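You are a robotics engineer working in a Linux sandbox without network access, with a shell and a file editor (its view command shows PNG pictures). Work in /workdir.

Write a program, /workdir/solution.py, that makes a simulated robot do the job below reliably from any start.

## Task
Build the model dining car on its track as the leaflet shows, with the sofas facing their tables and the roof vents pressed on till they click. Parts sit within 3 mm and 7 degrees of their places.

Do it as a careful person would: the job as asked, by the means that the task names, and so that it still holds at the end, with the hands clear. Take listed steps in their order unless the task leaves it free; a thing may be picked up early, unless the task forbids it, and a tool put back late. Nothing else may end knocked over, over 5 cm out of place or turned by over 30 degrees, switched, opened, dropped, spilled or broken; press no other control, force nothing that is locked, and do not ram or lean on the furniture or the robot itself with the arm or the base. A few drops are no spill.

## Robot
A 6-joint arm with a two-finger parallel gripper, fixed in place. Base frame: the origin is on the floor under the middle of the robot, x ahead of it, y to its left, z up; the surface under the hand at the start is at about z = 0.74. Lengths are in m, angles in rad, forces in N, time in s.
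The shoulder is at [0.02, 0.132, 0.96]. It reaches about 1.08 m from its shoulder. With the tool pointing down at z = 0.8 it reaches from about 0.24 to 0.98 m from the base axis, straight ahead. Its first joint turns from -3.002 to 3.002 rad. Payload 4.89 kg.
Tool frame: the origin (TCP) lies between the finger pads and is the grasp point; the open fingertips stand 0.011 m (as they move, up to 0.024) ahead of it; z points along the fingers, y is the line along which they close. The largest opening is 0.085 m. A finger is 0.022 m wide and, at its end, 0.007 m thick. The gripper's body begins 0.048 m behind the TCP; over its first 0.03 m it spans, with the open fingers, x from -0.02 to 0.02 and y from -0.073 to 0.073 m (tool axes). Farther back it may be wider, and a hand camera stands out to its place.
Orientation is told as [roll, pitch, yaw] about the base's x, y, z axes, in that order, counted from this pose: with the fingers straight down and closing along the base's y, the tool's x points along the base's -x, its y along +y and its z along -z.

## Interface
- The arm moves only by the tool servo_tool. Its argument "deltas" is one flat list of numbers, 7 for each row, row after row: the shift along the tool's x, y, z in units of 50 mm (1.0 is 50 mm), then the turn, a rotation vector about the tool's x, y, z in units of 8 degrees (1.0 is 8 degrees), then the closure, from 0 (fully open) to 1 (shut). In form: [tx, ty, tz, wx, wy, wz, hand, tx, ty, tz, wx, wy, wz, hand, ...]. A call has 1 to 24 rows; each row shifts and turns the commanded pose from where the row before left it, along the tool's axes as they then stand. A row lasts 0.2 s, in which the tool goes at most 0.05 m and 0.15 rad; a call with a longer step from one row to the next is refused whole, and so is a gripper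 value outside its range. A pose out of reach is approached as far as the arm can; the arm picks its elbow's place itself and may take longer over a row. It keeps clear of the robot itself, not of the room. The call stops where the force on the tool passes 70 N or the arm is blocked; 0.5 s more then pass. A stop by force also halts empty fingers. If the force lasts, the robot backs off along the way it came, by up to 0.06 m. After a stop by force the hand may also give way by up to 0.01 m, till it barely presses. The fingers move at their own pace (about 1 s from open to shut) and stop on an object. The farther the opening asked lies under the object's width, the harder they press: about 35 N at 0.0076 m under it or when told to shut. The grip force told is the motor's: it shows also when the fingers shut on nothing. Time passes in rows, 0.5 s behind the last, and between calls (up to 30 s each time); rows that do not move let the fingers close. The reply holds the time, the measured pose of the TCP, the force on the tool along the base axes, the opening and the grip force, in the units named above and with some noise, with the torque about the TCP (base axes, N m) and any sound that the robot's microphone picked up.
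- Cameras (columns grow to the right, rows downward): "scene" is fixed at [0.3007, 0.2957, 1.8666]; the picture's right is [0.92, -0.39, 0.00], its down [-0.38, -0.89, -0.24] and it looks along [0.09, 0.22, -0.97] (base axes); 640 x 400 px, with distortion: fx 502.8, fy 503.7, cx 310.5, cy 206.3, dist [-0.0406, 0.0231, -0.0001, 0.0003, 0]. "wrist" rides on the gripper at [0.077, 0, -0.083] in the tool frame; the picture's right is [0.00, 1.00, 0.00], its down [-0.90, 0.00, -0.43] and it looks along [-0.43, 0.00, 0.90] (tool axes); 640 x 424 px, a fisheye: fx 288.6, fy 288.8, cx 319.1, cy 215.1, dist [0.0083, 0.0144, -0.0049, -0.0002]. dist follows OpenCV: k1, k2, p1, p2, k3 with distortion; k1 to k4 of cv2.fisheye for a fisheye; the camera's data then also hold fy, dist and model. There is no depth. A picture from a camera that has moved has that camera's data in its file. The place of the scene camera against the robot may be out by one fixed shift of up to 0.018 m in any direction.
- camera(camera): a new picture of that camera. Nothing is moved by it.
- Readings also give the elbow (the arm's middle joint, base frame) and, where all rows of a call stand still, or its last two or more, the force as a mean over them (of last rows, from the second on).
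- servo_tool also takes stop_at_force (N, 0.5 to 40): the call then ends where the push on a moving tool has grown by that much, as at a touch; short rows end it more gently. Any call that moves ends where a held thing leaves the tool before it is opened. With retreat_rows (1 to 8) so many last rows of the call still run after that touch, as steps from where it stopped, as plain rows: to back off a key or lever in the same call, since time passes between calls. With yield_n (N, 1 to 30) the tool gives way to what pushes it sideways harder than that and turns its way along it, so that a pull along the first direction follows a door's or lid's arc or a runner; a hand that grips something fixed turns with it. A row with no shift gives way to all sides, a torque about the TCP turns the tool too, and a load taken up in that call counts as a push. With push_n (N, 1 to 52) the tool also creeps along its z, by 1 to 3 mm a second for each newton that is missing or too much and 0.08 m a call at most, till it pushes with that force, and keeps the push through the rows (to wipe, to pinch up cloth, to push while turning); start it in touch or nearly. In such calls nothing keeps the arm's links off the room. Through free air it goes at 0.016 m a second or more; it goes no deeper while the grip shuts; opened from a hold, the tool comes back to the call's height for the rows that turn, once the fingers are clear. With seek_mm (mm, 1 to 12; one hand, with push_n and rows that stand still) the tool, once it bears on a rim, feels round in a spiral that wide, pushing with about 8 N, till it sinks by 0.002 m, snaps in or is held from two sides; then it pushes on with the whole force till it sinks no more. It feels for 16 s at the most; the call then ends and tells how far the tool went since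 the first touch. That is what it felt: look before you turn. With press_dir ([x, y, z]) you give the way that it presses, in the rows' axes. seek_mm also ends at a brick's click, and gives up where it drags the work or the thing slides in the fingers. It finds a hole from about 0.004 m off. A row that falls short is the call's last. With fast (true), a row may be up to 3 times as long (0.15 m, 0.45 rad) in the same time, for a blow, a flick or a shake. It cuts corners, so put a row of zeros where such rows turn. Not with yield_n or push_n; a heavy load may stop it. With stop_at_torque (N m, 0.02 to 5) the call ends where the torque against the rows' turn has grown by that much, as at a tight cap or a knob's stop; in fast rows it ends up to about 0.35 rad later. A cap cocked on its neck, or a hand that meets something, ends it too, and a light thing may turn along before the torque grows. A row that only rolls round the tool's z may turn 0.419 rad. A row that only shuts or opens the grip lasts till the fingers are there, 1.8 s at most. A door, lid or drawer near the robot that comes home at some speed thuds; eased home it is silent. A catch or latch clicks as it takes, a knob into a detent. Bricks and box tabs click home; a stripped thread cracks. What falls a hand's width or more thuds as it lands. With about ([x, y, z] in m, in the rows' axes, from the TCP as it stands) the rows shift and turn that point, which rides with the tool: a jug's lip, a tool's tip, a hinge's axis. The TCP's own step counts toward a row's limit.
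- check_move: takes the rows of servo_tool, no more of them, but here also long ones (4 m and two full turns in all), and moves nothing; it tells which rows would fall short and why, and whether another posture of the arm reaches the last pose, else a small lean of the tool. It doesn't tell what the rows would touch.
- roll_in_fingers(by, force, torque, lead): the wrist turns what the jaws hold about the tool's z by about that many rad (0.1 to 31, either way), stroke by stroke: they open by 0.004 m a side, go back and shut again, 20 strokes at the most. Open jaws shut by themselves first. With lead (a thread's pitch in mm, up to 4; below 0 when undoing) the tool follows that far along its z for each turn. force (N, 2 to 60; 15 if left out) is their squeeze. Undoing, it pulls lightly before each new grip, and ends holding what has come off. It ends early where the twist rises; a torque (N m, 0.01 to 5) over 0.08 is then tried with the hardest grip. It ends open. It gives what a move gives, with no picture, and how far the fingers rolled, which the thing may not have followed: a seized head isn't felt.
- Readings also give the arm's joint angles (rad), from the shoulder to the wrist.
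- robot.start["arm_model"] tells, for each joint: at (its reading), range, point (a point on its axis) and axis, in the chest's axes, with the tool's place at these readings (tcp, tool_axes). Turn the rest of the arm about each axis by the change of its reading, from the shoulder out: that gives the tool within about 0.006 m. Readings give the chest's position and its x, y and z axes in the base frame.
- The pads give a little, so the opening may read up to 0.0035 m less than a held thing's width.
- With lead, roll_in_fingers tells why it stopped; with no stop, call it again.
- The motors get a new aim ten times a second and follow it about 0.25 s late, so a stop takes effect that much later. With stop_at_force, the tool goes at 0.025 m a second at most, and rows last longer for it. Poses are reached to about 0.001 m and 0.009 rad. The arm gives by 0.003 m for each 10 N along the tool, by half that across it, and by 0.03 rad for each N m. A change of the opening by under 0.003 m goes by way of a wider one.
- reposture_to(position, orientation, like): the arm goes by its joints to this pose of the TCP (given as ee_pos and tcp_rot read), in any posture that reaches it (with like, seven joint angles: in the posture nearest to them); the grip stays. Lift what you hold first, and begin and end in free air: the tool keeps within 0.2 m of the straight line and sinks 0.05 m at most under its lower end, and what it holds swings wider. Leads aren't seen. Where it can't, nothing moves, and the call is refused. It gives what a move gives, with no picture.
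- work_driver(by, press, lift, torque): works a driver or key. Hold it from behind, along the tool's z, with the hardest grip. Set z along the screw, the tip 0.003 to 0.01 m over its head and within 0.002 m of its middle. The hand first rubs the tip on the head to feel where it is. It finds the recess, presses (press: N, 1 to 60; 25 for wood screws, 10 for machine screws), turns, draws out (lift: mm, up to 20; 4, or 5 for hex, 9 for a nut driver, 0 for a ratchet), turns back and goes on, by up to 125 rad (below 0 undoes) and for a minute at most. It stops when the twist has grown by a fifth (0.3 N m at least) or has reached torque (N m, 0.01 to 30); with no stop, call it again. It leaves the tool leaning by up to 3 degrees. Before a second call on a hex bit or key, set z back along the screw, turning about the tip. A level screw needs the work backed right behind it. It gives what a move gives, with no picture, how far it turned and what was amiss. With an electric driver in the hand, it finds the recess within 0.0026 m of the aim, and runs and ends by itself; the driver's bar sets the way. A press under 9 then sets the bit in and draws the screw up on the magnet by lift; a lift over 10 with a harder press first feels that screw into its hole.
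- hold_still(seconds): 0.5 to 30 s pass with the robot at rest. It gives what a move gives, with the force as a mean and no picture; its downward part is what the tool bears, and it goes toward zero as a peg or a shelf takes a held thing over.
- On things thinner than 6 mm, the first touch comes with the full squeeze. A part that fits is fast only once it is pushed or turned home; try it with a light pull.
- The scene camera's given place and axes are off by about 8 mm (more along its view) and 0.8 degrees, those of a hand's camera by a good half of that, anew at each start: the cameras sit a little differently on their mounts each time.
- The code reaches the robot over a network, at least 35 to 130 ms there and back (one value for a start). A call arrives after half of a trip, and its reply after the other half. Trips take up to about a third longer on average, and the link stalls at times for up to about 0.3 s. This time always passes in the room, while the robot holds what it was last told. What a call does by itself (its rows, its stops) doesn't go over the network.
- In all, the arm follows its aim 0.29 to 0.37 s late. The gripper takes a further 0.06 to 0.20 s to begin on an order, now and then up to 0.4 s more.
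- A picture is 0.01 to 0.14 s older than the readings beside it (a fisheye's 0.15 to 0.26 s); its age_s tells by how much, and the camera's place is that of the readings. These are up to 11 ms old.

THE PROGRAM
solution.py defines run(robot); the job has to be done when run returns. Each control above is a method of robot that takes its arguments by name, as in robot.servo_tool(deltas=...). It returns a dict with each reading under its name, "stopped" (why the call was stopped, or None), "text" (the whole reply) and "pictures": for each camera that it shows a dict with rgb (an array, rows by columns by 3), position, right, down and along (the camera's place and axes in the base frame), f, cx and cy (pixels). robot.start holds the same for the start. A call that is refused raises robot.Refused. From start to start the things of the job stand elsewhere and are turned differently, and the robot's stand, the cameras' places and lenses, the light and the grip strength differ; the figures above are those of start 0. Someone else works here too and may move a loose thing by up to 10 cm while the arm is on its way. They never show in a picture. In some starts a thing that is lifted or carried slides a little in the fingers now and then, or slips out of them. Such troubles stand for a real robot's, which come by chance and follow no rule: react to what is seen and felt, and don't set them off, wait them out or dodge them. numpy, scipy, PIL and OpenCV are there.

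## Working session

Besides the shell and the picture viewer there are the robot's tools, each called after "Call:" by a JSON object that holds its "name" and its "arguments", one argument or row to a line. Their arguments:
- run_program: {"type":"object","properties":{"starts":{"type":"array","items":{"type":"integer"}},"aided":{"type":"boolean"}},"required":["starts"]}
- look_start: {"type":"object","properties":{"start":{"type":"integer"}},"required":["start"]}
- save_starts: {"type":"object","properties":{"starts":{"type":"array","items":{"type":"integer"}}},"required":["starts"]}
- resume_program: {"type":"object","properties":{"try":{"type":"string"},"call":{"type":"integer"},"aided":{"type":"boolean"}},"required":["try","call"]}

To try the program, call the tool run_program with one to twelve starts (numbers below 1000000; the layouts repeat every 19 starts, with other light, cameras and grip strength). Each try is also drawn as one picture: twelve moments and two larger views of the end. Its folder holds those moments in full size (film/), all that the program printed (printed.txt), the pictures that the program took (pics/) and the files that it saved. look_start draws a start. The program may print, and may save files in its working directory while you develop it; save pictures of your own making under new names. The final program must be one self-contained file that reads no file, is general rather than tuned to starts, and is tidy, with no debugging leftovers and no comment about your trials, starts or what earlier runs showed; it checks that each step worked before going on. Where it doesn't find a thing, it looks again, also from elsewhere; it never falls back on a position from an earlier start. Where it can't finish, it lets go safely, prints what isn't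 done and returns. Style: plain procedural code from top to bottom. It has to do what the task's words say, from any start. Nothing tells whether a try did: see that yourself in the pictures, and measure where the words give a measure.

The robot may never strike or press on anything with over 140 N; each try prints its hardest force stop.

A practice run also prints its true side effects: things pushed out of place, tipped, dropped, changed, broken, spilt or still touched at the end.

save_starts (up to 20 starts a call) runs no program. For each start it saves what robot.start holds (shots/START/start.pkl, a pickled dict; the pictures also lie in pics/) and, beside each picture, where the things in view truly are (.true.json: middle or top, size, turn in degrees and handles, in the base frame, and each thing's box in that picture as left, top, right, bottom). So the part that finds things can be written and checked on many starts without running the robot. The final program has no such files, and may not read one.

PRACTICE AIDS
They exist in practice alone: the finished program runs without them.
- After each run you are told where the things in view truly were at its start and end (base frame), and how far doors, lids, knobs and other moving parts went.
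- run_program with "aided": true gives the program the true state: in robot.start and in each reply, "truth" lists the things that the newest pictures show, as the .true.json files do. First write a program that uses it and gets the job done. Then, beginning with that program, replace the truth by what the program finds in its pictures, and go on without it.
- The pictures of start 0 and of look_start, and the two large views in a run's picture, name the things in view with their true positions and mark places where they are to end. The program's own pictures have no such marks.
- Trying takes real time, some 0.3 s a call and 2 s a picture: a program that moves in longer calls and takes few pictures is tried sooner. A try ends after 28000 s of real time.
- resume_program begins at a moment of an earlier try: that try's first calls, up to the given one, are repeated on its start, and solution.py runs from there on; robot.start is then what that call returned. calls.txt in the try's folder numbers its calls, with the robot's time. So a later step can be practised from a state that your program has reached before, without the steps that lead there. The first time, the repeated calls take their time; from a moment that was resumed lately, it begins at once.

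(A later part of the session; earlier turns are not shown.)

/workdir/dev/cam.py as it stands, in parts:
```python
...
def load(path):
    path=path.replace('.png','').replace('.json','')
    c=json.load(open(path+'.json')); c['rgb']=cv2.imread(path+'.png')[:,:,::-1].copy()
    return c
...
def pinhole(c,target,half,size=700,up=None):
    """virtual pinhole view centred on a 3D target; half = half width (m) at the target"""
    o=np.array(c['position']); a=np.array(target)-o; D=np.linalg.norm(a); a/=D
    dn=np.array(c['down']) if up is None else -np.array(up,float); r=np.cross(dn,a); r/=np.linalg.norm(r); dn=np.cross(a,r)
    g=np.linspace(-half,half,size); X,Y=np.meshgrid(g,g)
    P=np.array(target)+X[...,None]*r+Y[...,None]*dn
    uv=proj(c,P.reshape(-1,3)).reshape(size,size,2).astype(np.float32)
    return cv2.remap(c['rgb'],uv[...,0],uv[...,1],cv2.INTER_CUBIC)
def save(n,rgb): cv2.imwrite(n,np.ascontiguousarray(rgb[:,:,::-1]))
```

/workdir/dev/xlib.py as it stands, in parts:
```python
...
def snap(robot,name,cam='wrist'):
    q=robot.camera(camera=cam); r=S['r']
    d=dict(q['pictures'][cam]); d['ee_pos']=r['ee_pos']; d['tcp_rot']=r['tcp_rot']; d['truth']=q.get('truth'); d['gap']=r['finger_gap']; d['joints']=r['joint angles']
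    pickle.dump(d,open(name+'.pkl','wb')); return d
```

```bash
cd /workdir; cat dev/bund.py; cat dev/g4.py | head -150
```

```text
# dev: shape + hand-eye bundle adjustment
from cam import *
from scipy.spatial import ConvexHull
import glob,os
def rigid(v):
    T=np.eye(4); T[:3,:3]=Rot.from_rotvec(v[3:]).as_matrix(); T[:3,3]=v[:3]; return T
def block(x0,x1,y0,y1,z0,z1,b=0.):
    V=[]
    for x,sx in((x0,1),(x1,-1)):
        for y,sy in((y0,1),(y1,-1)):
            for z,sz in((z0,1),(z1,-1)):
                if b==0: V.append([x,y,z])
                else: V+=[[x,y+sy*b,z+sz*b],[x+sx*b,y,z+sz*b],[x+sx*b,y+sy*b,z]]
    return np.array(V,float)
def turned(x,y,prof,n=24):
    a=np.arange(n)*2*np.pi/n
    return np.vstack([np.c_[x+r*np.cos(a),y+r*np.sin(a),np.full(n,z)] for r,z in prof])
def topo(V):
    h=ConvexHull(V); E=[]
    for i,(s,nb) in enumerate(zip(h.simplices,h.neighbors)):
        for k in range(3):
            j=nb[k]
            if j>i and h.equations[i,:3]@h.equations[j,:3]<0.9999: E.append((s[(k+1)%3],s[(k+2)%3],i,j))
    E=np.array(E); 
    return dict(V=V,planes=np.unique(np.round(h.equations,6),axis=0),ij=E[:,:2],n1=h.equations[E[:,2],:3],n2=h.equations[E[:,3],:3])
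def cast(sol,o,D):
    best=np.full(len(D),np.inf); idx=np.full(len(D),-1); nrm=np.zeros((len(D),3))
    for k,s in enumerate(sol):
        P=s['planes']; den=D@P[:,:3].T; num=-(P[:,:3]@o+P[:,3])
        t=num/np.where(abs(den)<1e-12,1e-12,den)
        tin=np.where(den<0,t,-np.inf); f=tin.argmax(1); tin=tin.max(1); tout=np.where(den>=0,t,np.inf).min(1)
        m=(tin<tout)&(tin<best)&(tin>0); best[m]=tin[m]; idx[m]=k; nrm[m]=P[f[m],:3]
    return best,idx,nrm
def samples(sol,col,o,step_px=2.5):
    K=[];I=[];J=[];U=[];X=[];Tn=[]
    for k,s in enumerate(sol):
        a=s['V'][s['ij'][:,0]]; b=s['V'][s['ij'][:,1]]
        f1=((o-a)*s['n1']).sum(1)>0; f2=((o-a)*s['n2']).sum(1)>0
        use=(f1!=f2)|(f1&f2&((s['n1']*s['n2']).sum(1)<0.5))
        for e in np.where(use)[0]:
            L=np.linalg.norm(b[e]-a[e]); px=np.linalg.norm(o-(a[e]+b[e])/2)/288
            n=int(L/px/step_px+0.7)
            if n<1: continue
            u=(np.arange(n)+.5)/n
            K+=[k]*n; I+=[s['ij'][e,0]]*n; J+=[s['ij'][e,1]]*n; U+=list(u); X.append(a[e]+u[:,None]*(b[e]-a[e])); Tn.append(np.tile((b[e]-a[e])/L,(n,1)))
    K,I,J,U=map(np.array,(K,I,J,U)); X=np.vstack(X); Tn=np.vstack(Tn)
    D=X-o; dist=np.linalg.norm(D,axis=1); m=np.cross(D,Tn); m/=np.linalg.norm(m,axis=1)[:,None]; m*=dist[:,None]*0.0002
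    t1,i1,n1=cast(sol,o,D+m); t2,i2,n2=cast(sol,o,D-m)
    col=np.array(list(col)+['bg'])
    near=np.minimum(t1,t2); vis=(near>1-0.003)&(near<1.01)
    with np.errstate(invalid='ignore'):
        same=(col[i1]==col[i2]); flat=same&((n1*n2).sum(1)>0.6)&(abs(t1-t2)<0.02)
    ok=vis&~flat
    return dict(K=K[ok],I=I[ok],J=J[ok],U=U[ok],X=X[ok],T=Tn[ok],same=same[ok])
def pj(c,q):
    k=c['dist']; r=np.hypot(q[:,0],q[:,1])+1e-12; t=np.arctan2(r,q[:,2]); t2=t*t
    d=t*(1+t2*(k[0]+t2*(k[1]+t2*(k[2]+t2*k[3]))))/r
    return np.c_[c['f']*q[:,0]*d+c['cx'],c['fy']*q[:,1]*d+c['cy']]
def find(img,uv,nn,reach):
    s=np.arange(-reach-1.5,reach+1.51,0.5); tt=np.c_[-nn[:,1],nn[:,0]]
    prof=0
    for a in(-1,0,1):
        P=(uv+a*tt)[:,None]+s[None,:,None]*nn[:,None]
        prof=prof+cv2.remap(img,P[...,0].astype(np.float32),P[...,1].astype(np.float32),cv2.INTER_CUBIC)/3
    g=np.linalg.norm(prof[:,3:]-prof[:,:-3],axis=2); s=(s[3:]+s[:-3])/2
    pk=(g[:,1:-1]>=g[:,2:])&(g[:,1:-1]>g[:,:-2])
    sc=np.where(pk,np.sqrt(g[:,1:-1])*np.exp(-0.5*(s[1:-1]/reach)**2),0); j=sc.argmax(1)+1; i=np.arange(len(g))
    a,b,c=g[i,j-1],g[i,j],g[i,j+1]
    off=s[j]+0.25*(a-c)/np.minimum(a-2*b+c,-1e-6)
    return off,np.where(sc.max(1)>0,b,0)
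def given(c):
    T=np.eye(4); T[:3,:3]=Rc(c); T[:3,3]=np.array(c['position'])*1000; return T
def ap(T,X): return X@T[:3,:3].T+T[:3,3]
def posemat(p): return rigid([p[0],p[1],p[2],0,0,np.radians(p[3])])
def bundle(P,objs,pics,free,reaches,mask,sig={},verbose=True,maxd=330):
    """P: dict of params; objs: list of (name, modelfn); pose params name_x.."""
    def geo(P):
        out=[]
        for name,fn in objs:
            parts=fn(P); out.append((posemat([P[name+'_x'],P[name+'_y'],P['z0']+P.get(name+'_z',0),P[name+'_a']]),[v for v,c in parts],[c for v,c in parts]))
        return out,rigid([P['cx'],P['cy'],P['cz'],P['rx']/1e3,P['ry']/1e3,P['rz']/1e3])
    P0=dict(P)
    for reach in reaches:
        G,F=geo(P); obs=[]
        sols=[[topo(v) for v in Vs] for T,Vs,col in G]
        for pi,c in enumerate(pics):
            Tc=given(c)@F; Ti=np.linalg.inv(Tc)
            for oi,(T,Vs,col) in enumerate(G):
                o=ap(np.linalg.inv(T),Tc[:3,3][None])[0]; allv=np.vstack(Vs)
                if np.linalg.norm(np.clip(o,allv.min(0),allv.max(0))-o)>maxd: continue
                s=samples(sols[oi],col,o); M=Ti@T
                uv=pj(c,ap(M,s['X'])); t=pj(c,ap(M,s['X']+0.05*s['T']))-uv; t/=np.linalg.norm(t,axis=1)[:,None]; nn=np.c_[-t[:,1],t[:,0]]
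                ok=(uv[:,0]>5)&(uv[:,0]<634)&(uv[:,1]>5)&(uv[:,1]<418)&(np.linalg.norm(s['X']-o,axis=1)<maxd)
                ok[ok]=mask[uv[ok,1].astype(int),uv[ok,0].astype(int)]
                W=ap(T,s['X'])
                for oj,(T2,_,_) in enumerate(G):
                    if oj!=oi and ok.any() and np.linalg.norm(T2[:3,3]-T[:3,3])<250:
                        T2i=np.linalg.inv(T2); o2=ap(T2i,Tc[:3,3][None])[0]; ok[ok]=cast(sols[oj],o2,ap(T2i,W[ok])-o2)[0]>1
                if ok.sum()<5: continue
                s={k:v[ok] for k,v in s.items()}; uv=uv[ok]; nn=nn[ok]
                off,g=find(c['img'],uv,nn,reach)
                base=np.cumsum([0]+[len(v) for v in Vs])[s['K']]
                obs.append(dict(pi=pi,oi=oi,I=base+s['I'],J=base+s['J'],U=s['U'],tg=uv+off[:,None]*nn,nn=nn,w=np.clip((g-4)/20,0,1)*np.where(s['same'],0.5,1),uv=uv,X=s['X']))
        def res(P):
            G,F=geo(P); VV=[np.vstack(g[1]) for g in G]; Ti=[np.linalg.inv(given(c)@F) for c in pics]; r=[]
            for b in obs:
                V=VV[b['oi']]; X=V[b['I']]+b['U'][:,None]*(V[b['J']]-V[b['I']]); c=pics[b['pi']]
                c2=dict(f=c['f']+P.get('df',0),fy=c['fy']+P.get('df',0),cx=c['cx']+P.get('du',0),cy=c['cy']+P.get('dv',0),dist=c['dist'])
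                r.append(((pj(c2,ap(Ti[b['pi']]@G[b['oi']][0],X))-b['tg'])*b['nn']).sum(1))
            return np.concatenate(r)
        r=res(P); w0=np.concatenate([b['w'] for b in obs])
        Jm=np.array([(res({**P,k:P[k]+0.01})-r)/0.01 for k in free],np.float32).T
        pr=np.array([1/sig.get(k,5.) for k in free]); d=np.zeros(len(free)); cur=np.array([P[k]-P0[k] for k in free])
        for it in range(8):
            e=r+Jm@d; w=w0/(1+(e/max(0.3,reach*0.2))**2)
            H=(Jm*w[:,None]).T@Jm+np.diag(pr**2); d=-np.linalg.solve(H,Jm.T@(w*r)+pr**2*cur)
        for k,x in zip(free,d): P[k]+=x
        if verbose: print('reach',reach,'n',len(r),'med',np.median(abs(e[w0>0.4])).round(3),flush=True)
    i=0
    for b in obs: b['e']=e[i:i+len(b['w'])]; i+=len(b['w'])
    return obs,dict(zip(free,np.sqrt(np.diag(np.linalg.inv(H)))))
def loadpics(pats):
    out=[]
    for pat in pats:
        for f in sorted(glob.glob(pat)):
            if 'leaf' in f or 'log' in f: continue
            c=pickle.load(open(f,'rb')); c['name']=os.path.basename(f)[:-4]; c['img']=c['rgb'].astype(np.float32); out.append(c)
    return out
def fingermask(pics):
    m=np.percentile([c['rgb'].max(2) for c in pics],85,axis=0)<62
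    m=cv2.morphologyEx(m.astype(np.uint8),cv2.MORPH_OPEN,np.ones((3,3)))
    m=cv2.morphologyEx(m,cv2.MORPH_CLOSE,np.ones((15,15)))
    return cv2.dilate(m,np.ones((17,17)))==0
def overlay(pics,obs,name,oi,z=6,size=600,g=0.6):
    pi=[c['name'] for c in pics].index(name); c=pics[pi]; bs=[b for b in obs if b['pi']==pi and b['oi']==oi]
    uv=bs[0]['uv']; ctr=(uv.min(0)+uv.max(0))/2 if z is None or np.isscalar(z) else np.array(z[1:]); 
    z=size/(np.ptp(uv,axis=0).max()+16) if z is None else (z if np.isscalar(z) else z[0])
    M=np.array([[z,0,size/2-z*ctr[0]],[0,z,size/2-z*ctr[1]]])
    im=cv2.warpAffine((255*(c['rgb']/255.)**g).astype(np.uint8),M,(size,size),flags=cv2.INTER_CUBIC)
    for b in bs:
        for u,e,w in zip(b['uv'],b['e'],b['w']):
            p=M@[*u,1]; cv2.circle(im,(int(p[0]*16),int(p[1]*16)),20,(0,255,255) if abs(e)<0.4 else (255,0,0),-1,cv2.LINE_AA,4)
    cv2.putText(im,name,(5,20),0,0.6,(255,255,0),1); return im
def grid(n,a,k=3):
    a=a+[a[0]*0]*(-len(a)%k); save(n,np.vstack([np.hstack(a[i:i+k]) for i in range(0,len(a),k)]))
from g2 import *
P,obs=pickle.load(open('P2.pkl','rb'))
grid('/tmp/a.png',[overlay(pics,obs,n,o,z,size=500) for n,o,z in [('counter0',0,None),('table1',1,None),('sofa1',2,None),('end21',7,None),('bogie1',8,None),('floorAs0',10,(3,320,195)),('trackAs0',11,(3,320,195)),('roofB1',12,(3,320,195)),('vents0',13,None)]])
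```

```bash
cd /workdir; cat dev/g2.py; cat dev/g3.py; ls shots/0 shots/0/pics; cat shots/0/pics/*scene*.true.json | head -60; ls runs/008_start0 runs/008_start0/film | head -50
```

```text
from g1 import *
import g1
P=pickle.load(open('P1.pkl','rb'))
P.update(bo_h0=19.5,bo_h=22,bo_b=.3,so_h=29.5,ta_h0=18.5)
def floor(P):
    h=P['fl_h']; o=[(sym(P['fl_l'],P['fl_w'],0,h),'t')]
    for x in (0,P['fl_x1'],P['fl_x2'],P['fl_x3']):
        for s in ((1,-1) if x else (1,)): o.append((sym(P['fl_rl'],P['fl_rw'],h-2,h+P['fl_rh'],P['fl_rb'],s*x),'br'))
    for s in (1,-1):
        o.append((sym(P['fl_el'],P['fl_ew'],h-2,h+P['fl_eh'],P['fl_rb'],s*P['fl_xr']),'br'))
        o.append((turned(s*P['fl_xr'],0,[(P['fl_r'],h),(P['fl_r'],P['fl_h1']),(P['fl_r2'],P['fl_h2'])],16),'brass'))
        o.append((sym(P['fl_hl'],P['fl_hw'],h-1,h+.02,0,s*P['fl_xh']),'k'))
    return o
def track(P):
    h=P['tr_h']; o=[(sym(P['tr_l'],P['tr_w'],0,h,P['tr_b']),'br')]
    for i in range(19): o.append((sym(P["tr_sl"],P["tr_sw"],h-1,h+P["tr_sh"],0,(i-9)*P['tr_sp']),'t'))
    for s in(1,-1):
        o.append((sym(P['tr_rl'],P['tr_rw'],h+P['tr_sh']-.5,h+P['tr_rh'],0,0,s*P['tr_ry']),'steel'))
        o.append((sym(P['tr_bl'],P['tr_bw'],h-2,h+P['tr_bh'],P['tr_bb'],s*P['tr_bx']),'brass'))
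    return o
def roof(P):
    W=P['ro_w']/2; pr=[(W,0),(W,P['ro_h0']),(P['ro_y1'],P['ro_h1']),(P['ro_y2'],P['ro_h'])]
    V=np.array([[sx*P['ro_l']/2,sy*y,z] for sx in(1,-1) for sy in(1,-1) for y,z in pr])
    return [(V,'c')]+[(turned(s*P['ro_x'],0,[(P['ro_r'],P['ro_h']-1),(P['ro_r'],P['ro_h']+.02)],16),'k') for s in(1,-1)]
def vent(P): return [(turned(0,0,[(P['ve_r'],0),(P['ve_r'],P['ve_h1']),(P['ve_r2'],P['ve_h'])]),'brass')]
def rack(P):
    o=[(sym(P['ra_l'],P['ra_w'],0,P['ra_h']),'t')]
    for s in(1,-1): o.append((sym(P['wa_l'],P['wa_w'],6,P['wa_h'],P['wa_b'],0,s*P['wa_y']),'p'))
    return o
shape2=dict(fl_l=300,fl_w=58,fl_h=8,fl_x1=40,fl_x2=66,fl_x3=92,fl_rl=5,fl_rw=18,fl_rh=4,fl_rb=1,fl_el=6,fl_ew=36,fl_eh=4,fl_xr=137,fl_r=3,fl_h1=81,fl_r2=1.5,fl_h2=83,fl_hl=9.5,fl_hw=9.5,fl_xh=108,
 tr_l=350,tr_w=86,tr_h=14,tr_b=1,tr_sl=56,tr_sw=8,tr_sh=.6,tr_sp=17.3,tr_rl=342,tr_rw=3,tr_rh=4,tr_ry=16.5,tr_bl=20,tr_bw=12,tr_bh=13,tr_bb=1.2,tr_bx=110,
 ro_l=306,ro_w=58,ro_h0=8,ro_y1=23,ro_h1=12.5,ro_y2=10,ro_h=15,ro_x=137,ro_r=4,ve_r=8.5,ve_h1=11,ve_r2=4,ve_h=15,ra_l=280,ra_w=80,ra_h=20,wa_l=262,wa_w=4,wa_h=56,wa_b=.3,wa_y=25)
P.update(shape2)
O2=[('floor',floor,405,365,146),('track',track,465,470,-44),('roof',roof,559,544,-44),('vent',vent,822,239,0),('venb',vent,673,536,0),('rack',rack,321.5,774.5,-45)]
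for n,f,x,y,a in O2: P.update({n+'_x':x,n+'_y':y,n+'_a':a})
if __name__=='__main__':
  # ortho views for first guesses
  F=rigid([P['cx'],P['cy'],P['cz'],P['rx']/1e3,P['ry']/1e3,P['rz']/1e3]); names=[c['name'] for c in pics]
  def tri(a,ua,b,ub): pass
  def ortho(name,ctr,ang,z,hx,hy,res):
    c=pics[names.index(name)]; T=np.linalg.inv(given(c)@F)@posemat([ctr[0],ctr[1],740+z,ang])
    X,Y=np.meshgrid(np.arange(-hx,hx,res),np.arange(hy,-hy,-res)); uv=pj(c,ap(T,np.c_[X.ravel(),Y.ravel(),0*X.ravel()])).reshape(*X.shape,2).astype(np.float32)
    im=cv2.remap((255*(c['rgb']/255.)**.7).astype(np.uint8),uv[...,0],uv[...,1],cv2.INTER_CUBIC)
    for x in range(-180,181,20): cv2.line(im,(int((x+hx)/res),0),(int((x+hx)/res),12),(255,255,0)); cv2.putText(im,str(x),(int((x+hx)/res)-10,26),0,.4,(255,255,0))
    for y in range(-40,41,10): cv2.line(im,(0,int((hy-y)/res)),(12,int((hy-y)/res)),(255,255,0))
    return im
  save('/tmp/a.png',np.vstack([ortho('floorW0',(405,365),146,8,200,45,.25),ortho('trackAt0',(465,470),-44,14,200,55,.25),ortho('trackB0',(465,470),-44,14,200,55,.25)]))
from g2 import *
import g1,g2
P=g2.P
P.update(fl_x1=46,fl_x2=72,fl_x3=98,fl_xr=137.5,fl_xh=112,fl_ew=32,fl_hl=9,fl_hw=9,floor_a=145.7,tr_sp=18.33,tr_w=88,fl_h=10,fl_rh=5,fl_eh=5,vent_x=830.6,ra_w=84,tr_sw=58,tr_sl=8,tr_sh=2,tr_rh=5,tr_ry=17.5,tr_bx=112,tr_bh=16,track_a=-45,track_x=465+3*.72-2.3*.69,track_y=470-3*.69-2.3*.72,tr_rl=340)
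objs2=[(n,f) for n,f,*_ in O2]; pose2=[n+s for n,*_ in O2 for s in('_x','_y','_a') if not(n[:3]=='ven' and s=='_a')]
bv={k:0.15 for k in list(shape)+list(shape2) if k.endswith(('_b','_b2','_rb','_bb'))}
if __name__=='__main__':
  bundle(P,objs2,pics,pose2,[10,6,4],mask,maxd=300)
  obs,sd=bundle(P,objs2,pics,pose2+list(shape2),[4,3,3,2,2],mask,sig={**{k:1. for k in shape2},**bv},maxd=260)
  print(' '.join(f'{k}={P[k]:.2f}' for k in sd))
  obs,sd=bundle(P,objs+objs2,pics,camk+['z0']+pose+pose2+list(shape)+list(shape2),[2,1.5],mask,sig={**{k:.5 for k in [*shape,*shape2]},**bv},maxd=230)
  print(' '.join(f'{k}={P[k]:.2f}' for k in sd))
  pickle.dump((P,obs),open('P2.pkl','wb'))
shots/0:
pics
start.pkl

shots/0/pics:
000_scene.json
000_scene.png
000_scene.true.json
000_wrist.json
000_wrist.png
000_wrist.true.json
{"time_s": 0.0, "things": [{"name": "bogie", "centre": [0.188, 0.695, 0.755], "size": [0.066, 0.046, 0.03], "yaw": 7.0, "tilt": 0, "foot_top_z": [0.74, 0.77], "box": [177, 170, 212, 201]}, {"name": "bogie", "centre": [0.856, 0.302, 0.755], "size": [0.066, 0.046, 0.03], "yaw": -71.0, "tilt": 0, "foot_top_z": [0.74, 0.77], "box": [515, 210, 550, 244]}, {"name": "carriage floor", "centre": [0.405, 0.365, 0.781], "size": [0.3, 0.058, 0.083], "yaw": 146.0, "tilt": 0, "foot_top_z": [0.74, 0.823], "box": [270, 256, 408, 301]}, {"name": "model sofa", "centre": [0.309, 0.634, 0.754], "size": [0.018, 0.036, 0.029], "yaw": -124.0, "tilt": 0, "foot_top_z": [0.74, 0.769], "box": [244, 185, 263, 196]}, {"name": "model sofa", "centre": [0.286, 0.58, 0.754], "size": [0.018, 0.036, 0.029], "yaw": 147.0, "tilt": 0, "foot_top_z": [0.74, 0.769], "box": [247, 205, 258, 224]}, {"name": "model sofa", "centre": [0.622, 0.254, 0.754], "size": [0.018, 0.036, 0.029], "yaw": -11.0, "tilt": 0, "foot_top_z":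 [0.74, 0.769], "box": [442, 279, 457, 297]}, {"name": "model sofa", "centre": [0.657, 0.317, 0.754], "size": [0.018, 0.036, 0.029], "yaw": 159.0, "tilt": 0, "foot_top_z": [0.74, 0.769], "box": [445, 247, 456, 265]}, {"name": "model table", "centre": [0.378, 0.847, 0.75], "size": [0.024, 0.036, 0.021], "yaw": -158.0, "tilt": 0, "foot_top_z": [0.74, 0.761], "box": [239, 92, 256, 110]}, {"name": "model table", "centre": [0.251, 0.534, 0.75], "size": [0.024, 0.036, 0.021], "yaw": 142.0, "tilt": 0, "foot_top_z": [0.74, 0.761], "box": [238, 230, 252, 248]}, {"name": "model counter", "centre": [0.065, 0.66, 0.759], "size": [0.022, 0.036, 0.039], "yaw": 31.0, "tilt": 0, "foot_top_z": [0.74, 0.779], "box": [140, 212, 160, 230]}, {"name": "carriage end", "centre": [0.598, 0.154, 0.765], "size": [0.029, 0.058, 0.05], "yaw": 78.0, "tilt": 0, "foot_top_z": [0.74, 0.79], "box": [458, 328, 481, 345]}, {"name": "carriage end", "centre": [0.7, 0.21, 0.765], "size": [0.029, 0.058, 0.05], "yaw": 175.0, "tilt": 0, "foot_top_z": [0.74, 0.79], "box": [479, 276, 507, 307]}, {"name": "window wall", "centre": [0.304, 0.757, 0.771], "size": [0.262, 0.004, 0.05], "yaw": -45.0, "tilt": 0, "foot_top_z": [0.746, 0.796], "box": [178, 118, 284, 164]}, {"name": "window wall", "centre": [0.339, 0.792, 0.771], "size": [0.262, 0.004, 0.05], "yaw": -45.0, "tilt": 0, "foot_top_z": [0.746, 0.796], "box": [187, 99, 292, 146]}, {"name": "carriage roof", "centre": [0.559, 0.544, 0.748], "size": [0.306, 0.058, 0.015], "yaw": -44.0, "tilt": 0, "foot_top_z": [0.74, 0.755], "box": [302, 151, 435, 218]}, {"name": "roof vent", "centre": [0.673, 0.536, 0.747], "size": [0.017, 0.017, 0.015], "yaw": -158.0, "tilt": 0, "foot_top_z": [0.74, 0.755], "box": [410, 164, 417, 173]}]}runs/008_start0:
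calls.txt
film
film.png
fing0.pkl
fing1.pkl
fing2.pkl
fing3.pkl
fing4.pkl
fing5.pkl
fing6.pkl
fing7.pkl
hb0.pkl
hb1.pkl
hb2.pkl
hb3.pkl
hb4.pkl
hb5.pkl
pics
printed.txt
solution.py

runs/008_start0/film:
00_0s.png
01_10s.png
02_18s.png
03_31s.png
04_38s.png
05_53s.png
06_60s.png
07_71s.png
08_77s.png
09_88s.png
10_93s.png
11_102s.png
```

View /workdir/start0/pics/000_scene.png

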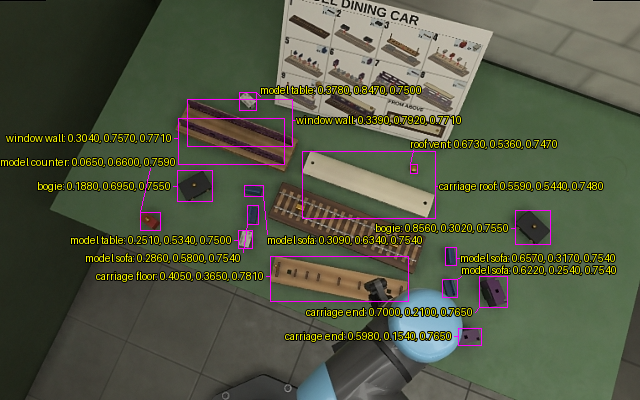

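View /workdir/start0/pics/000_wrist.png

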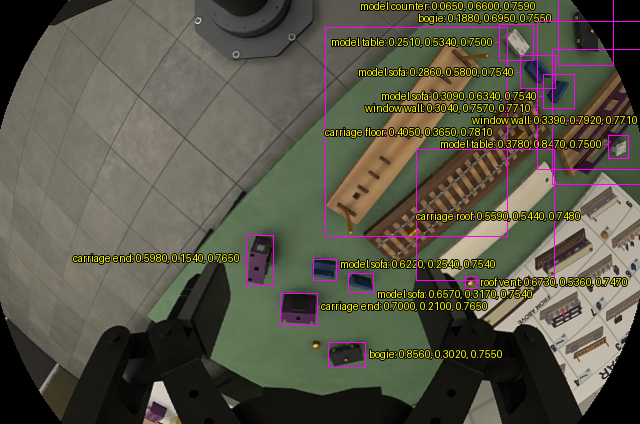

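```bash
cd /workdir/dev; cat > /tmp/m.py <<'E'
import sys; sys.path.insert(0,'/workdir/dev')
from cam import *
ims=[]
for s in range(19):
    d=pickle.load(open(f'/workdir/shots/{s}/start.pkl','rb'))
    im=d['pictures']['scene']['rgb'].copy(); cv2.putText(im,str(s),(5,20),0,0.7,(255,255,0),2); ims.append(cv2.resize(im,(480,300),interpolation=cv2.INTER_AREA))
    print(s,np.round(d['ee_pos'],3),d['tcp_rot'],np.round(d['chest position'],3),d['joint angles'])
ims.append(ims[0]*0)
save('/tmp/a.png',np.vstack([np.hstack(ims[i:i+4]) for i in range(0,20,4)]))
print(d.keys()); print(d['arm_model']); print(d['text'])
E
python /tmp/m.py
```

```text
0 [0.422 0.25  1.048] [0.0, 0.0, 0.0] [0.   0.   0.96] [0.295, -0.148, 0.0, 1.951, 1.803, 1.571, 0.295]
1 [ 0.557 -0.165  1.074] [0.0, 0.0, 0.002] [-0.    0.    0.96] [-0.579, 0.045, 0.0, 1.7, 1.745, 1.571, -0.579]
2 [0.549 0.295 0.999] [0.0, -0.002, 0.0] [ 0.   -0.    0.96] [0.305, 0.204, 0.0, 1.717, 1.923, 1.571, 0.305]
3 [0.473 0.423 0.995] [0.0, 0.0, 0.0] [-0.    0.    0.96] [0.569, 0.255, 0.0, 1.663, 1.92, 1.571, 0.569]
4 [0.345 0.297 1.03 ] [0.0, 0.0, 0.0] [-0.   -0.    0.96] [0.473, -0.209, 0.0, 2.049, 1.838, 1.571, 0.473]
5 [0.326 0.314 1.017] [0.0, 0.0, 0.0] [ 0.   -0.    0.96] [0.538, -0.201, 0.0, 2.077, 1.876, 1.571, 0.538]
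6 [0.36  0.536 1.029] [0.0, 0.0, 0.0] [-0.   -0.    0.96] [0.841, 0.286, 0.0, 1.534, 1.819, 1.571, 0.843]
7 [0.249 0.387 1.021] [0.0, 0.0, 0.002] [0.   0.   0.96] [0.801, -0.154, 0.0, 2.028, 1.874, 1.571, 0.799]
8 [0.148 0.408 1.017] [0.0, 0.0, 0.0] [ 0.   -0.    0.96] [1.03, -0.187, 0.0, 2.063, 1.878, 1.571, 1.03]
9 [0.106 0.449 1.005] [0.0, 0.0, 0.0] [0.   0.   0.96] [1.168, -0.086, 0.0, 2.012, 1.927, 1.571, 1.168]
10 [0.529 0.186 1.032] [0.0, 0.0, 0.0] [ 0.   -0.    0.96] [0.108, 0.024, 0.0, 1.834, 1.859, 1.571, 0.108]
11 [-0.055  0.632  1.021] [0.0, 0.0, 0.0] [ 0.   -0.    0.96] [1.541, 0.356, 0.0, 1.459, 1.817, 1.571, 1.541]
12 [0.52  0.133 1.081] [0.0, 0.0, 0.0] [-0.   -0.    0.96] [-0.002, -0.066, 0.0, 1.792, 1.728, 1.571, -0.002]
13 [0.1   0.448 0.99 ] [0.0, 0.0, 0.0] [-0.   -0.    0.96] [1.18, -0.075, 0.0, 2.044, 1.969, 1.571, 1.18]
14 [0.398 0.22  0.984] [0.0, 0.0, 0.0] [-0.    0.    0.96] [0.237, -0.192, 0.0, 2.157, 1.965, 1.571, 0.237]
15 [0.27  0.551 1.024] [0.0, 0.0, 0.0] [-0.   -0.    0.96] [0.977, 0.23, 0.0, 1.62, 1.848, 1.571, 0.977]
16 [0.263 0.377 1.051] [0.0, 0.0, 0.0] [-0.    0.    0.96] [0.759, -0.18, 0.0, 1.97, 1.789, 1.571, 0.759]
17 [0.535 0.166 1.076] [0.0, 0.0, 0.0] [0.   0.   0.96] [0.066, -0.002, 0.0, 1.744, 1.742, 1.571, 0.066]
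18 [0.26  0.551 1.039] [0.0, 0.0, 0.0] [-0.   -0.    0.96] [0.993, 0.213, 0.0, 1.6, 1.813, 1.571, 0.993]
dict_keys(['stopped', 'text', 'clock', 'ee_pos', 'tcp_rot', 'wrist_force', 'moment', 'finger_gap', 'grasp_force', 'joint angles', 'elbow', 'chest position', 'chest axes', 'pictures', 'arm_model'])
{'at': [0.99274, 0.21328, 0.0, 1.59994, 1.81322, 1.5708, 0.99274], 'range': [[-2.96706, 2.96706], [-1.65806, 1.95477], [0.0, 0.0], [0.03491, 2.86234], [-1.15192, 4.76475], [-2.96706, 2.96706], [-3.05433, 3.05433]], 'point': [[0.06, 0.0, 0.0], [-0.0556, 0.0754, 0.0], [-0.0556, 0.0754, 0.0], [0.1033, 0.0792, 0.4154], [0.3112, 0.3979, 0.3213], [0.2048, 0.4673, 0.3213], [0.2595, 0.5511, 0.2213]], 'axis': [[0.0, 0.0, 1.0], [-0.8376, 0.5464, 0.0], [0.0, 0.0, 0.0], [-0.8376, 0.5464, 0.0], [0.8376, -0.5464, 0.0], [-0.5464, -0.8376, 0.0], [0.0, 0.0, -1.0]], 'slides': [False, False, False, False, False, False, False], 'tcp': [0.2595, 0.5511, 0.0792], 'tool_axes': [[-1.0, 0.0, 0.0], [0.0, 1.0, 0.0], [0.0, 0.0, -1.0]]}
clock: 0.0
ee_pos: [0.2595, 0.5511, 1.0393]
tcp_rot: [0.0, 0.0, 0.0]
wrist_force: [0.2, 0.1, -0.3]
moment: [0.02, 0.04, 0.0]
finger_gap: 0.0851
grasp_force: 0.0
joint angles: [0.993, 0.213, 0.0, 1.6, 1.813, 1.571, 0.993]
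elbow: [0.105, 0.0777, 1.3755]
chest position: [-0.0001, -0.0001, 0.96]
chest axes: [[1.0, 0.0, 0.0], [0.0, 1.0, 0.0], [0.0, 0.0, 1.0]]
```

View /tmp/a.png

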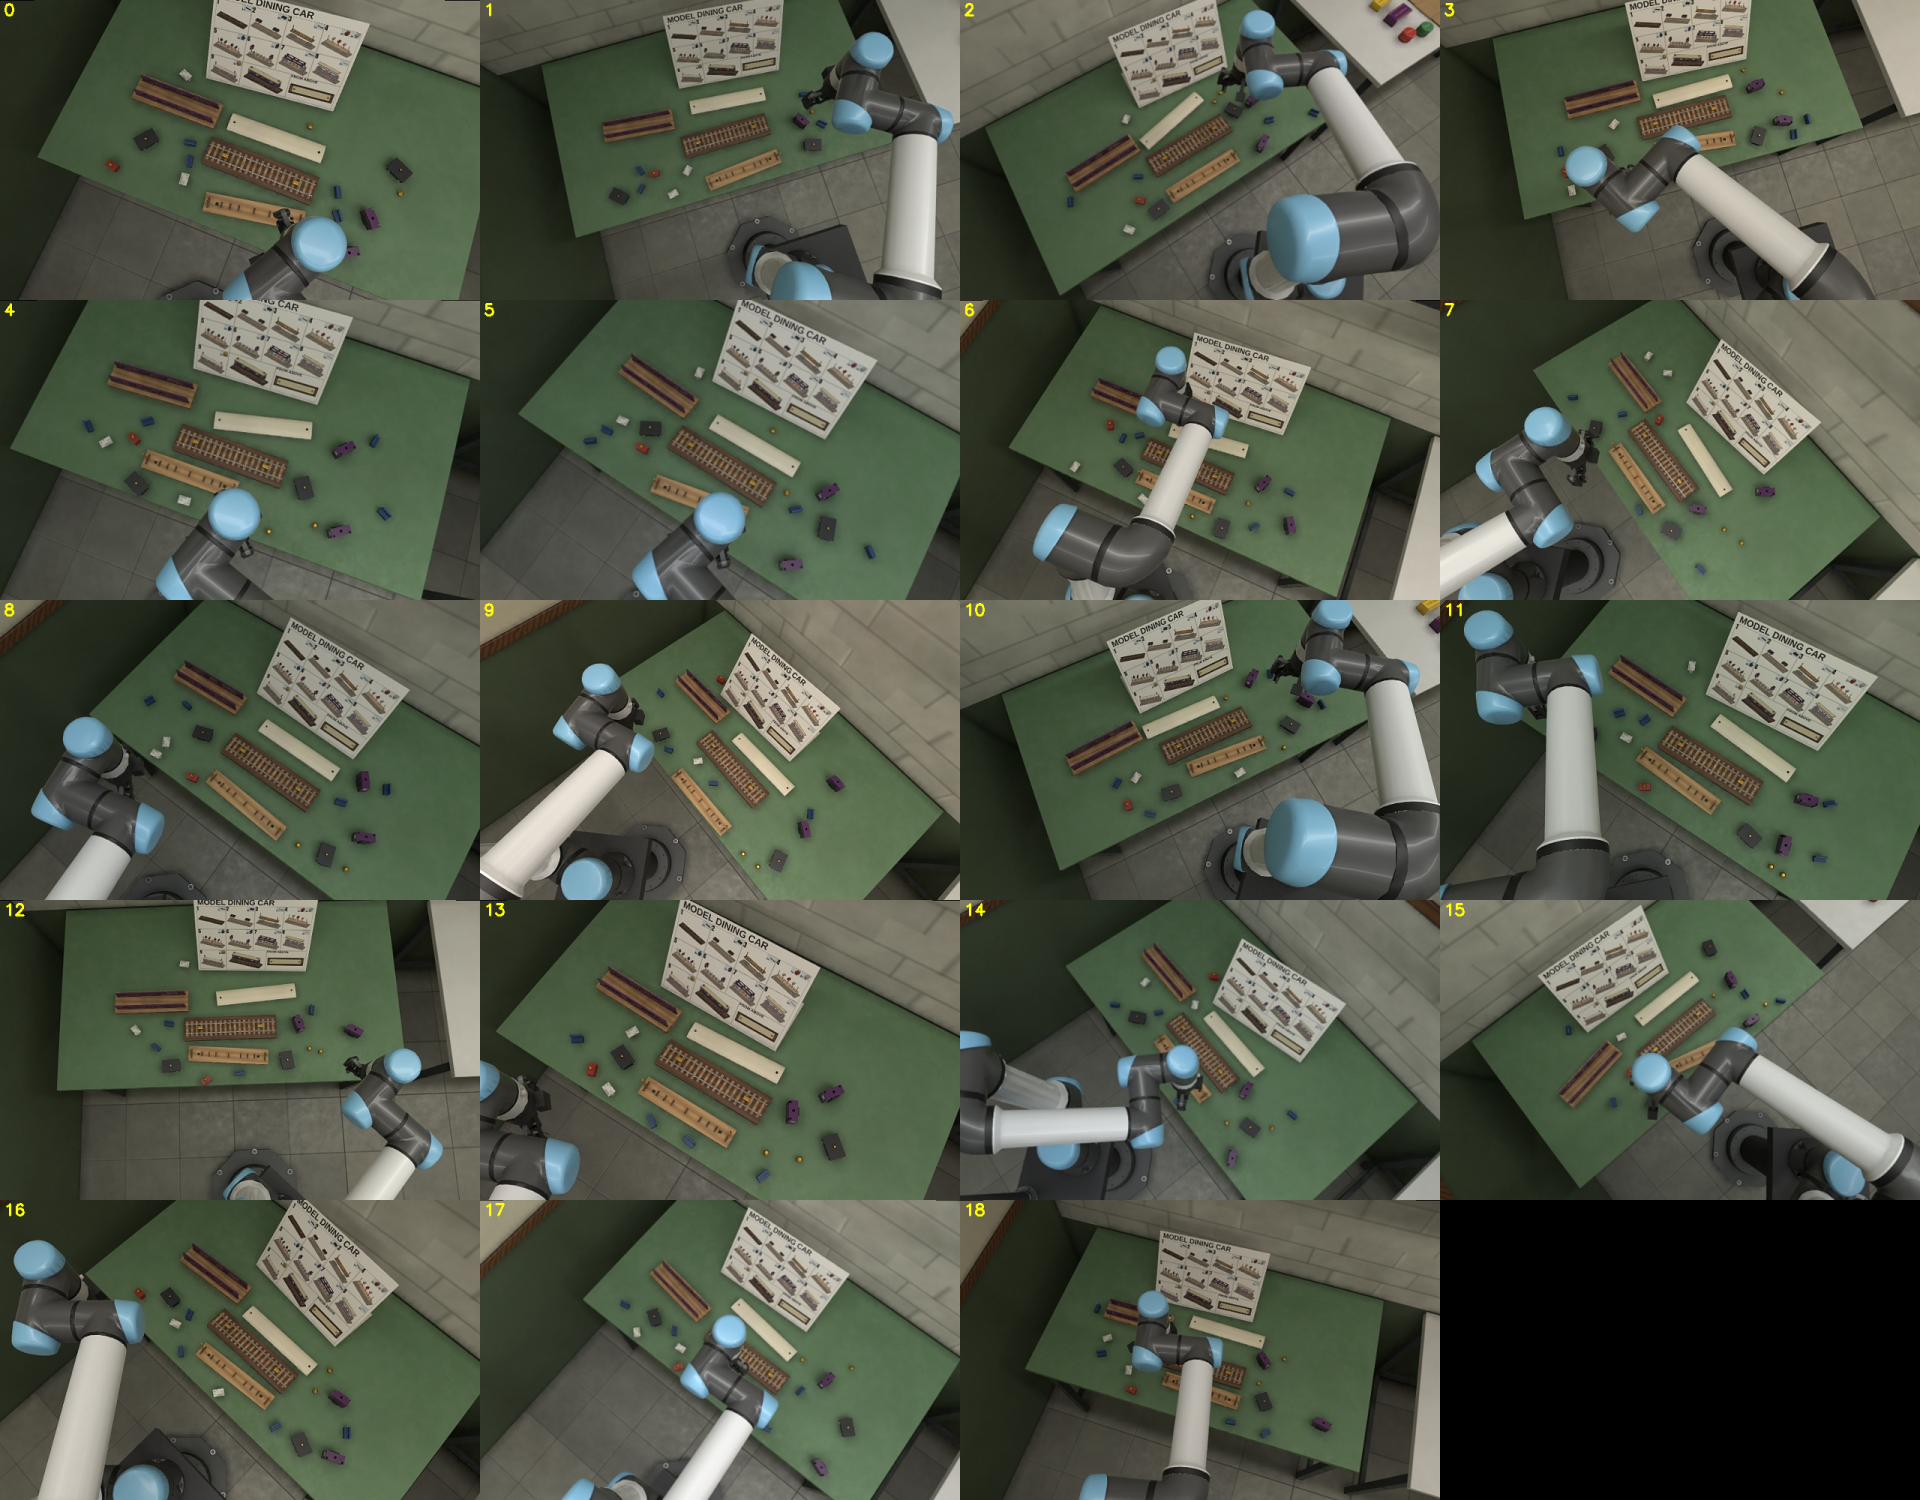

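```bash
cd /workdir/dev; cat > /tmp/m.py <<'E'
import sys; sys.path.insert(0,'/workdir/dev')
from cam import *
import glob
fs=sorted(glob.glob('/workdir/runs/008_start0/film/*.png')); print(cv2.imread(fs[0]).shape)
print(sorted(f.split('/')[-1][:-4] for f in glob.glob('/workdir/runs/00[45]_start0/*.pkl')))
E
python /tmp/m.py
```

```text
(400, 640, 3)
['bogie0', 'bogie1', 'bogie2', 'bogieT0', 'counter0', 'counter1', 'end0', 'end1', 'end2', 'end20', 'end21', 'endT0', 'floorA0', 'floorA1', 'floorAs0', 'floorB0', 'floorB1', 'floorBt0', 'floorM0', 'floorMs0', 'floorW0', 'leaf0', 'leaf1', 'leaf10', 'leaf11', 'leaf2', 'leaf3', 'leaf4', 'leaf5', 'leaf6', 'leaf7', 'leaf8', 'leaf9', 'roofB0', 'roofB1', 'roofBs0', 'sofa0', 'sofa1', 'table0', 'table1', 'trackA0', 'trackA1', 'trackAs0', 'trackAs1', 'trackAt0', 'trackB0', 'trackB1', 'trackM0', 'vent0', 'vents0', 'wallB0', 'wallB1', 'wallBt0', 'wallM0']
```

View /workdir/runs/008_start0/film.png

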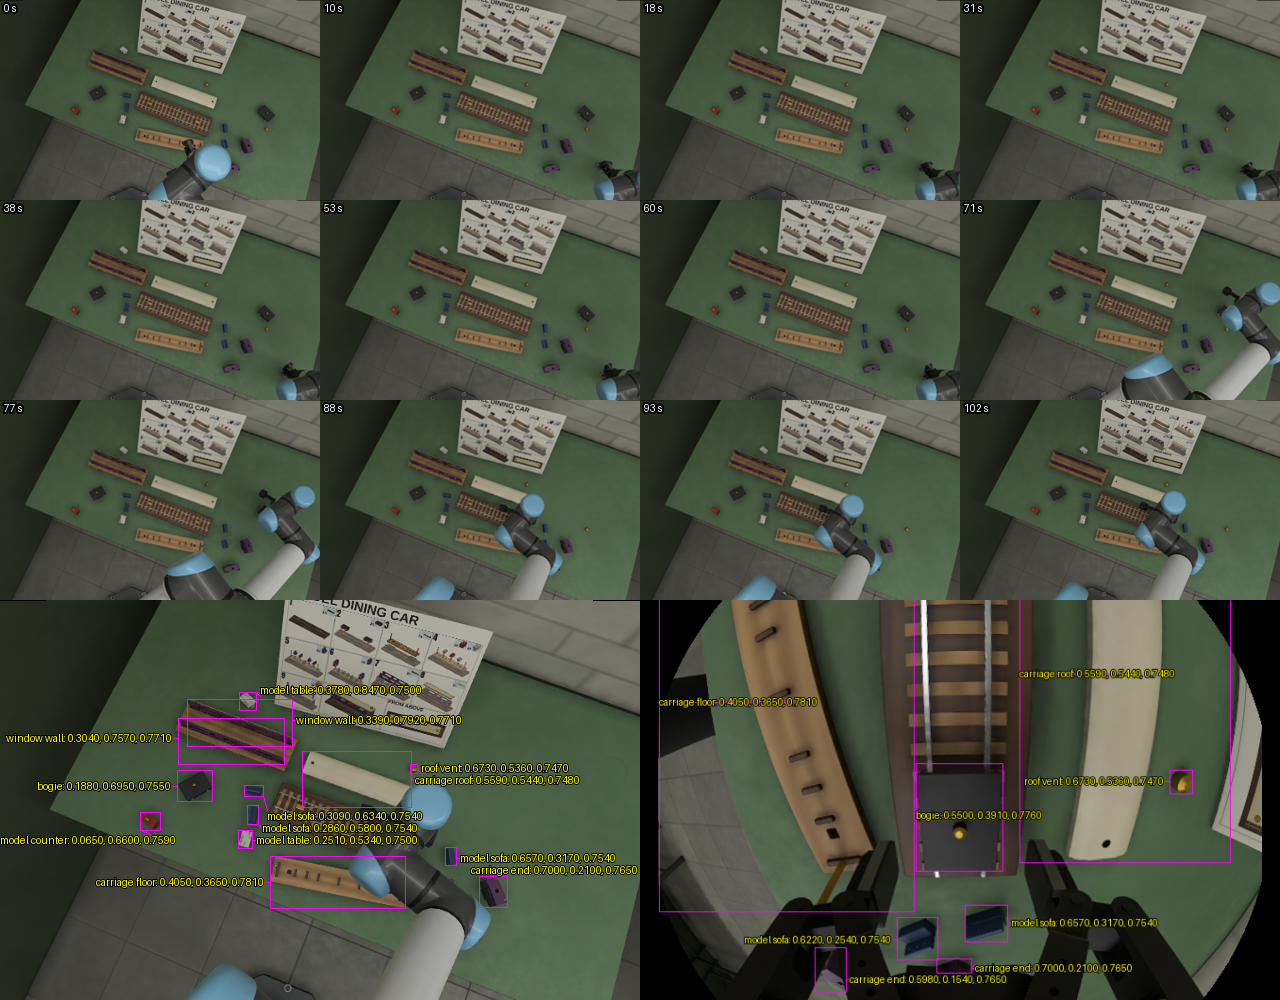

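```bash
cd /workdir/dev; cat > /tmp/m.py <<'E'
import sys; sys.path.insert(0,'/workdir/dev')
from cam import *
ims=[]
for s in (7,1,12,13,9,14):
    d=pickle.load(open(f'/workdir/shots/{s}/start.pkl','rb')); c=d['pictures']['scene']; c=dict(c); c.setdefault('model','pin')
    w=d['pictures']['wrist']
    t=np.array(d['ee_pos'])+[-0.03,0,0.07]
    im=pinhole(c,t,0.13,400); im=(255*(im/255.)**.55).astype(np.uint8); ims.append(im)
a=np.vstack([np.hstack(ims[:3]),np.hstack(ims[3:])])
def L(n):
    import glob
    return pickle.load(open(glob.glob(f'/workdir/runs/00[45]_start0/{n}.pkl')[0],'rb'))
b=[cv2.resize(L(n)['rgb'],(400,265),interpolation=cv2.INTER_AREA) for n in('end0','end21','endT0','wallB0','wallBt0','wallM0','sofa1','table1','leaf0')]
save('/tmp/a.png',np.vstack([a]+[np.hstack(b[i:i+3]) for i in (0,3,6)]))
E
python /tmp/m.py
```

```text
(no output)
```

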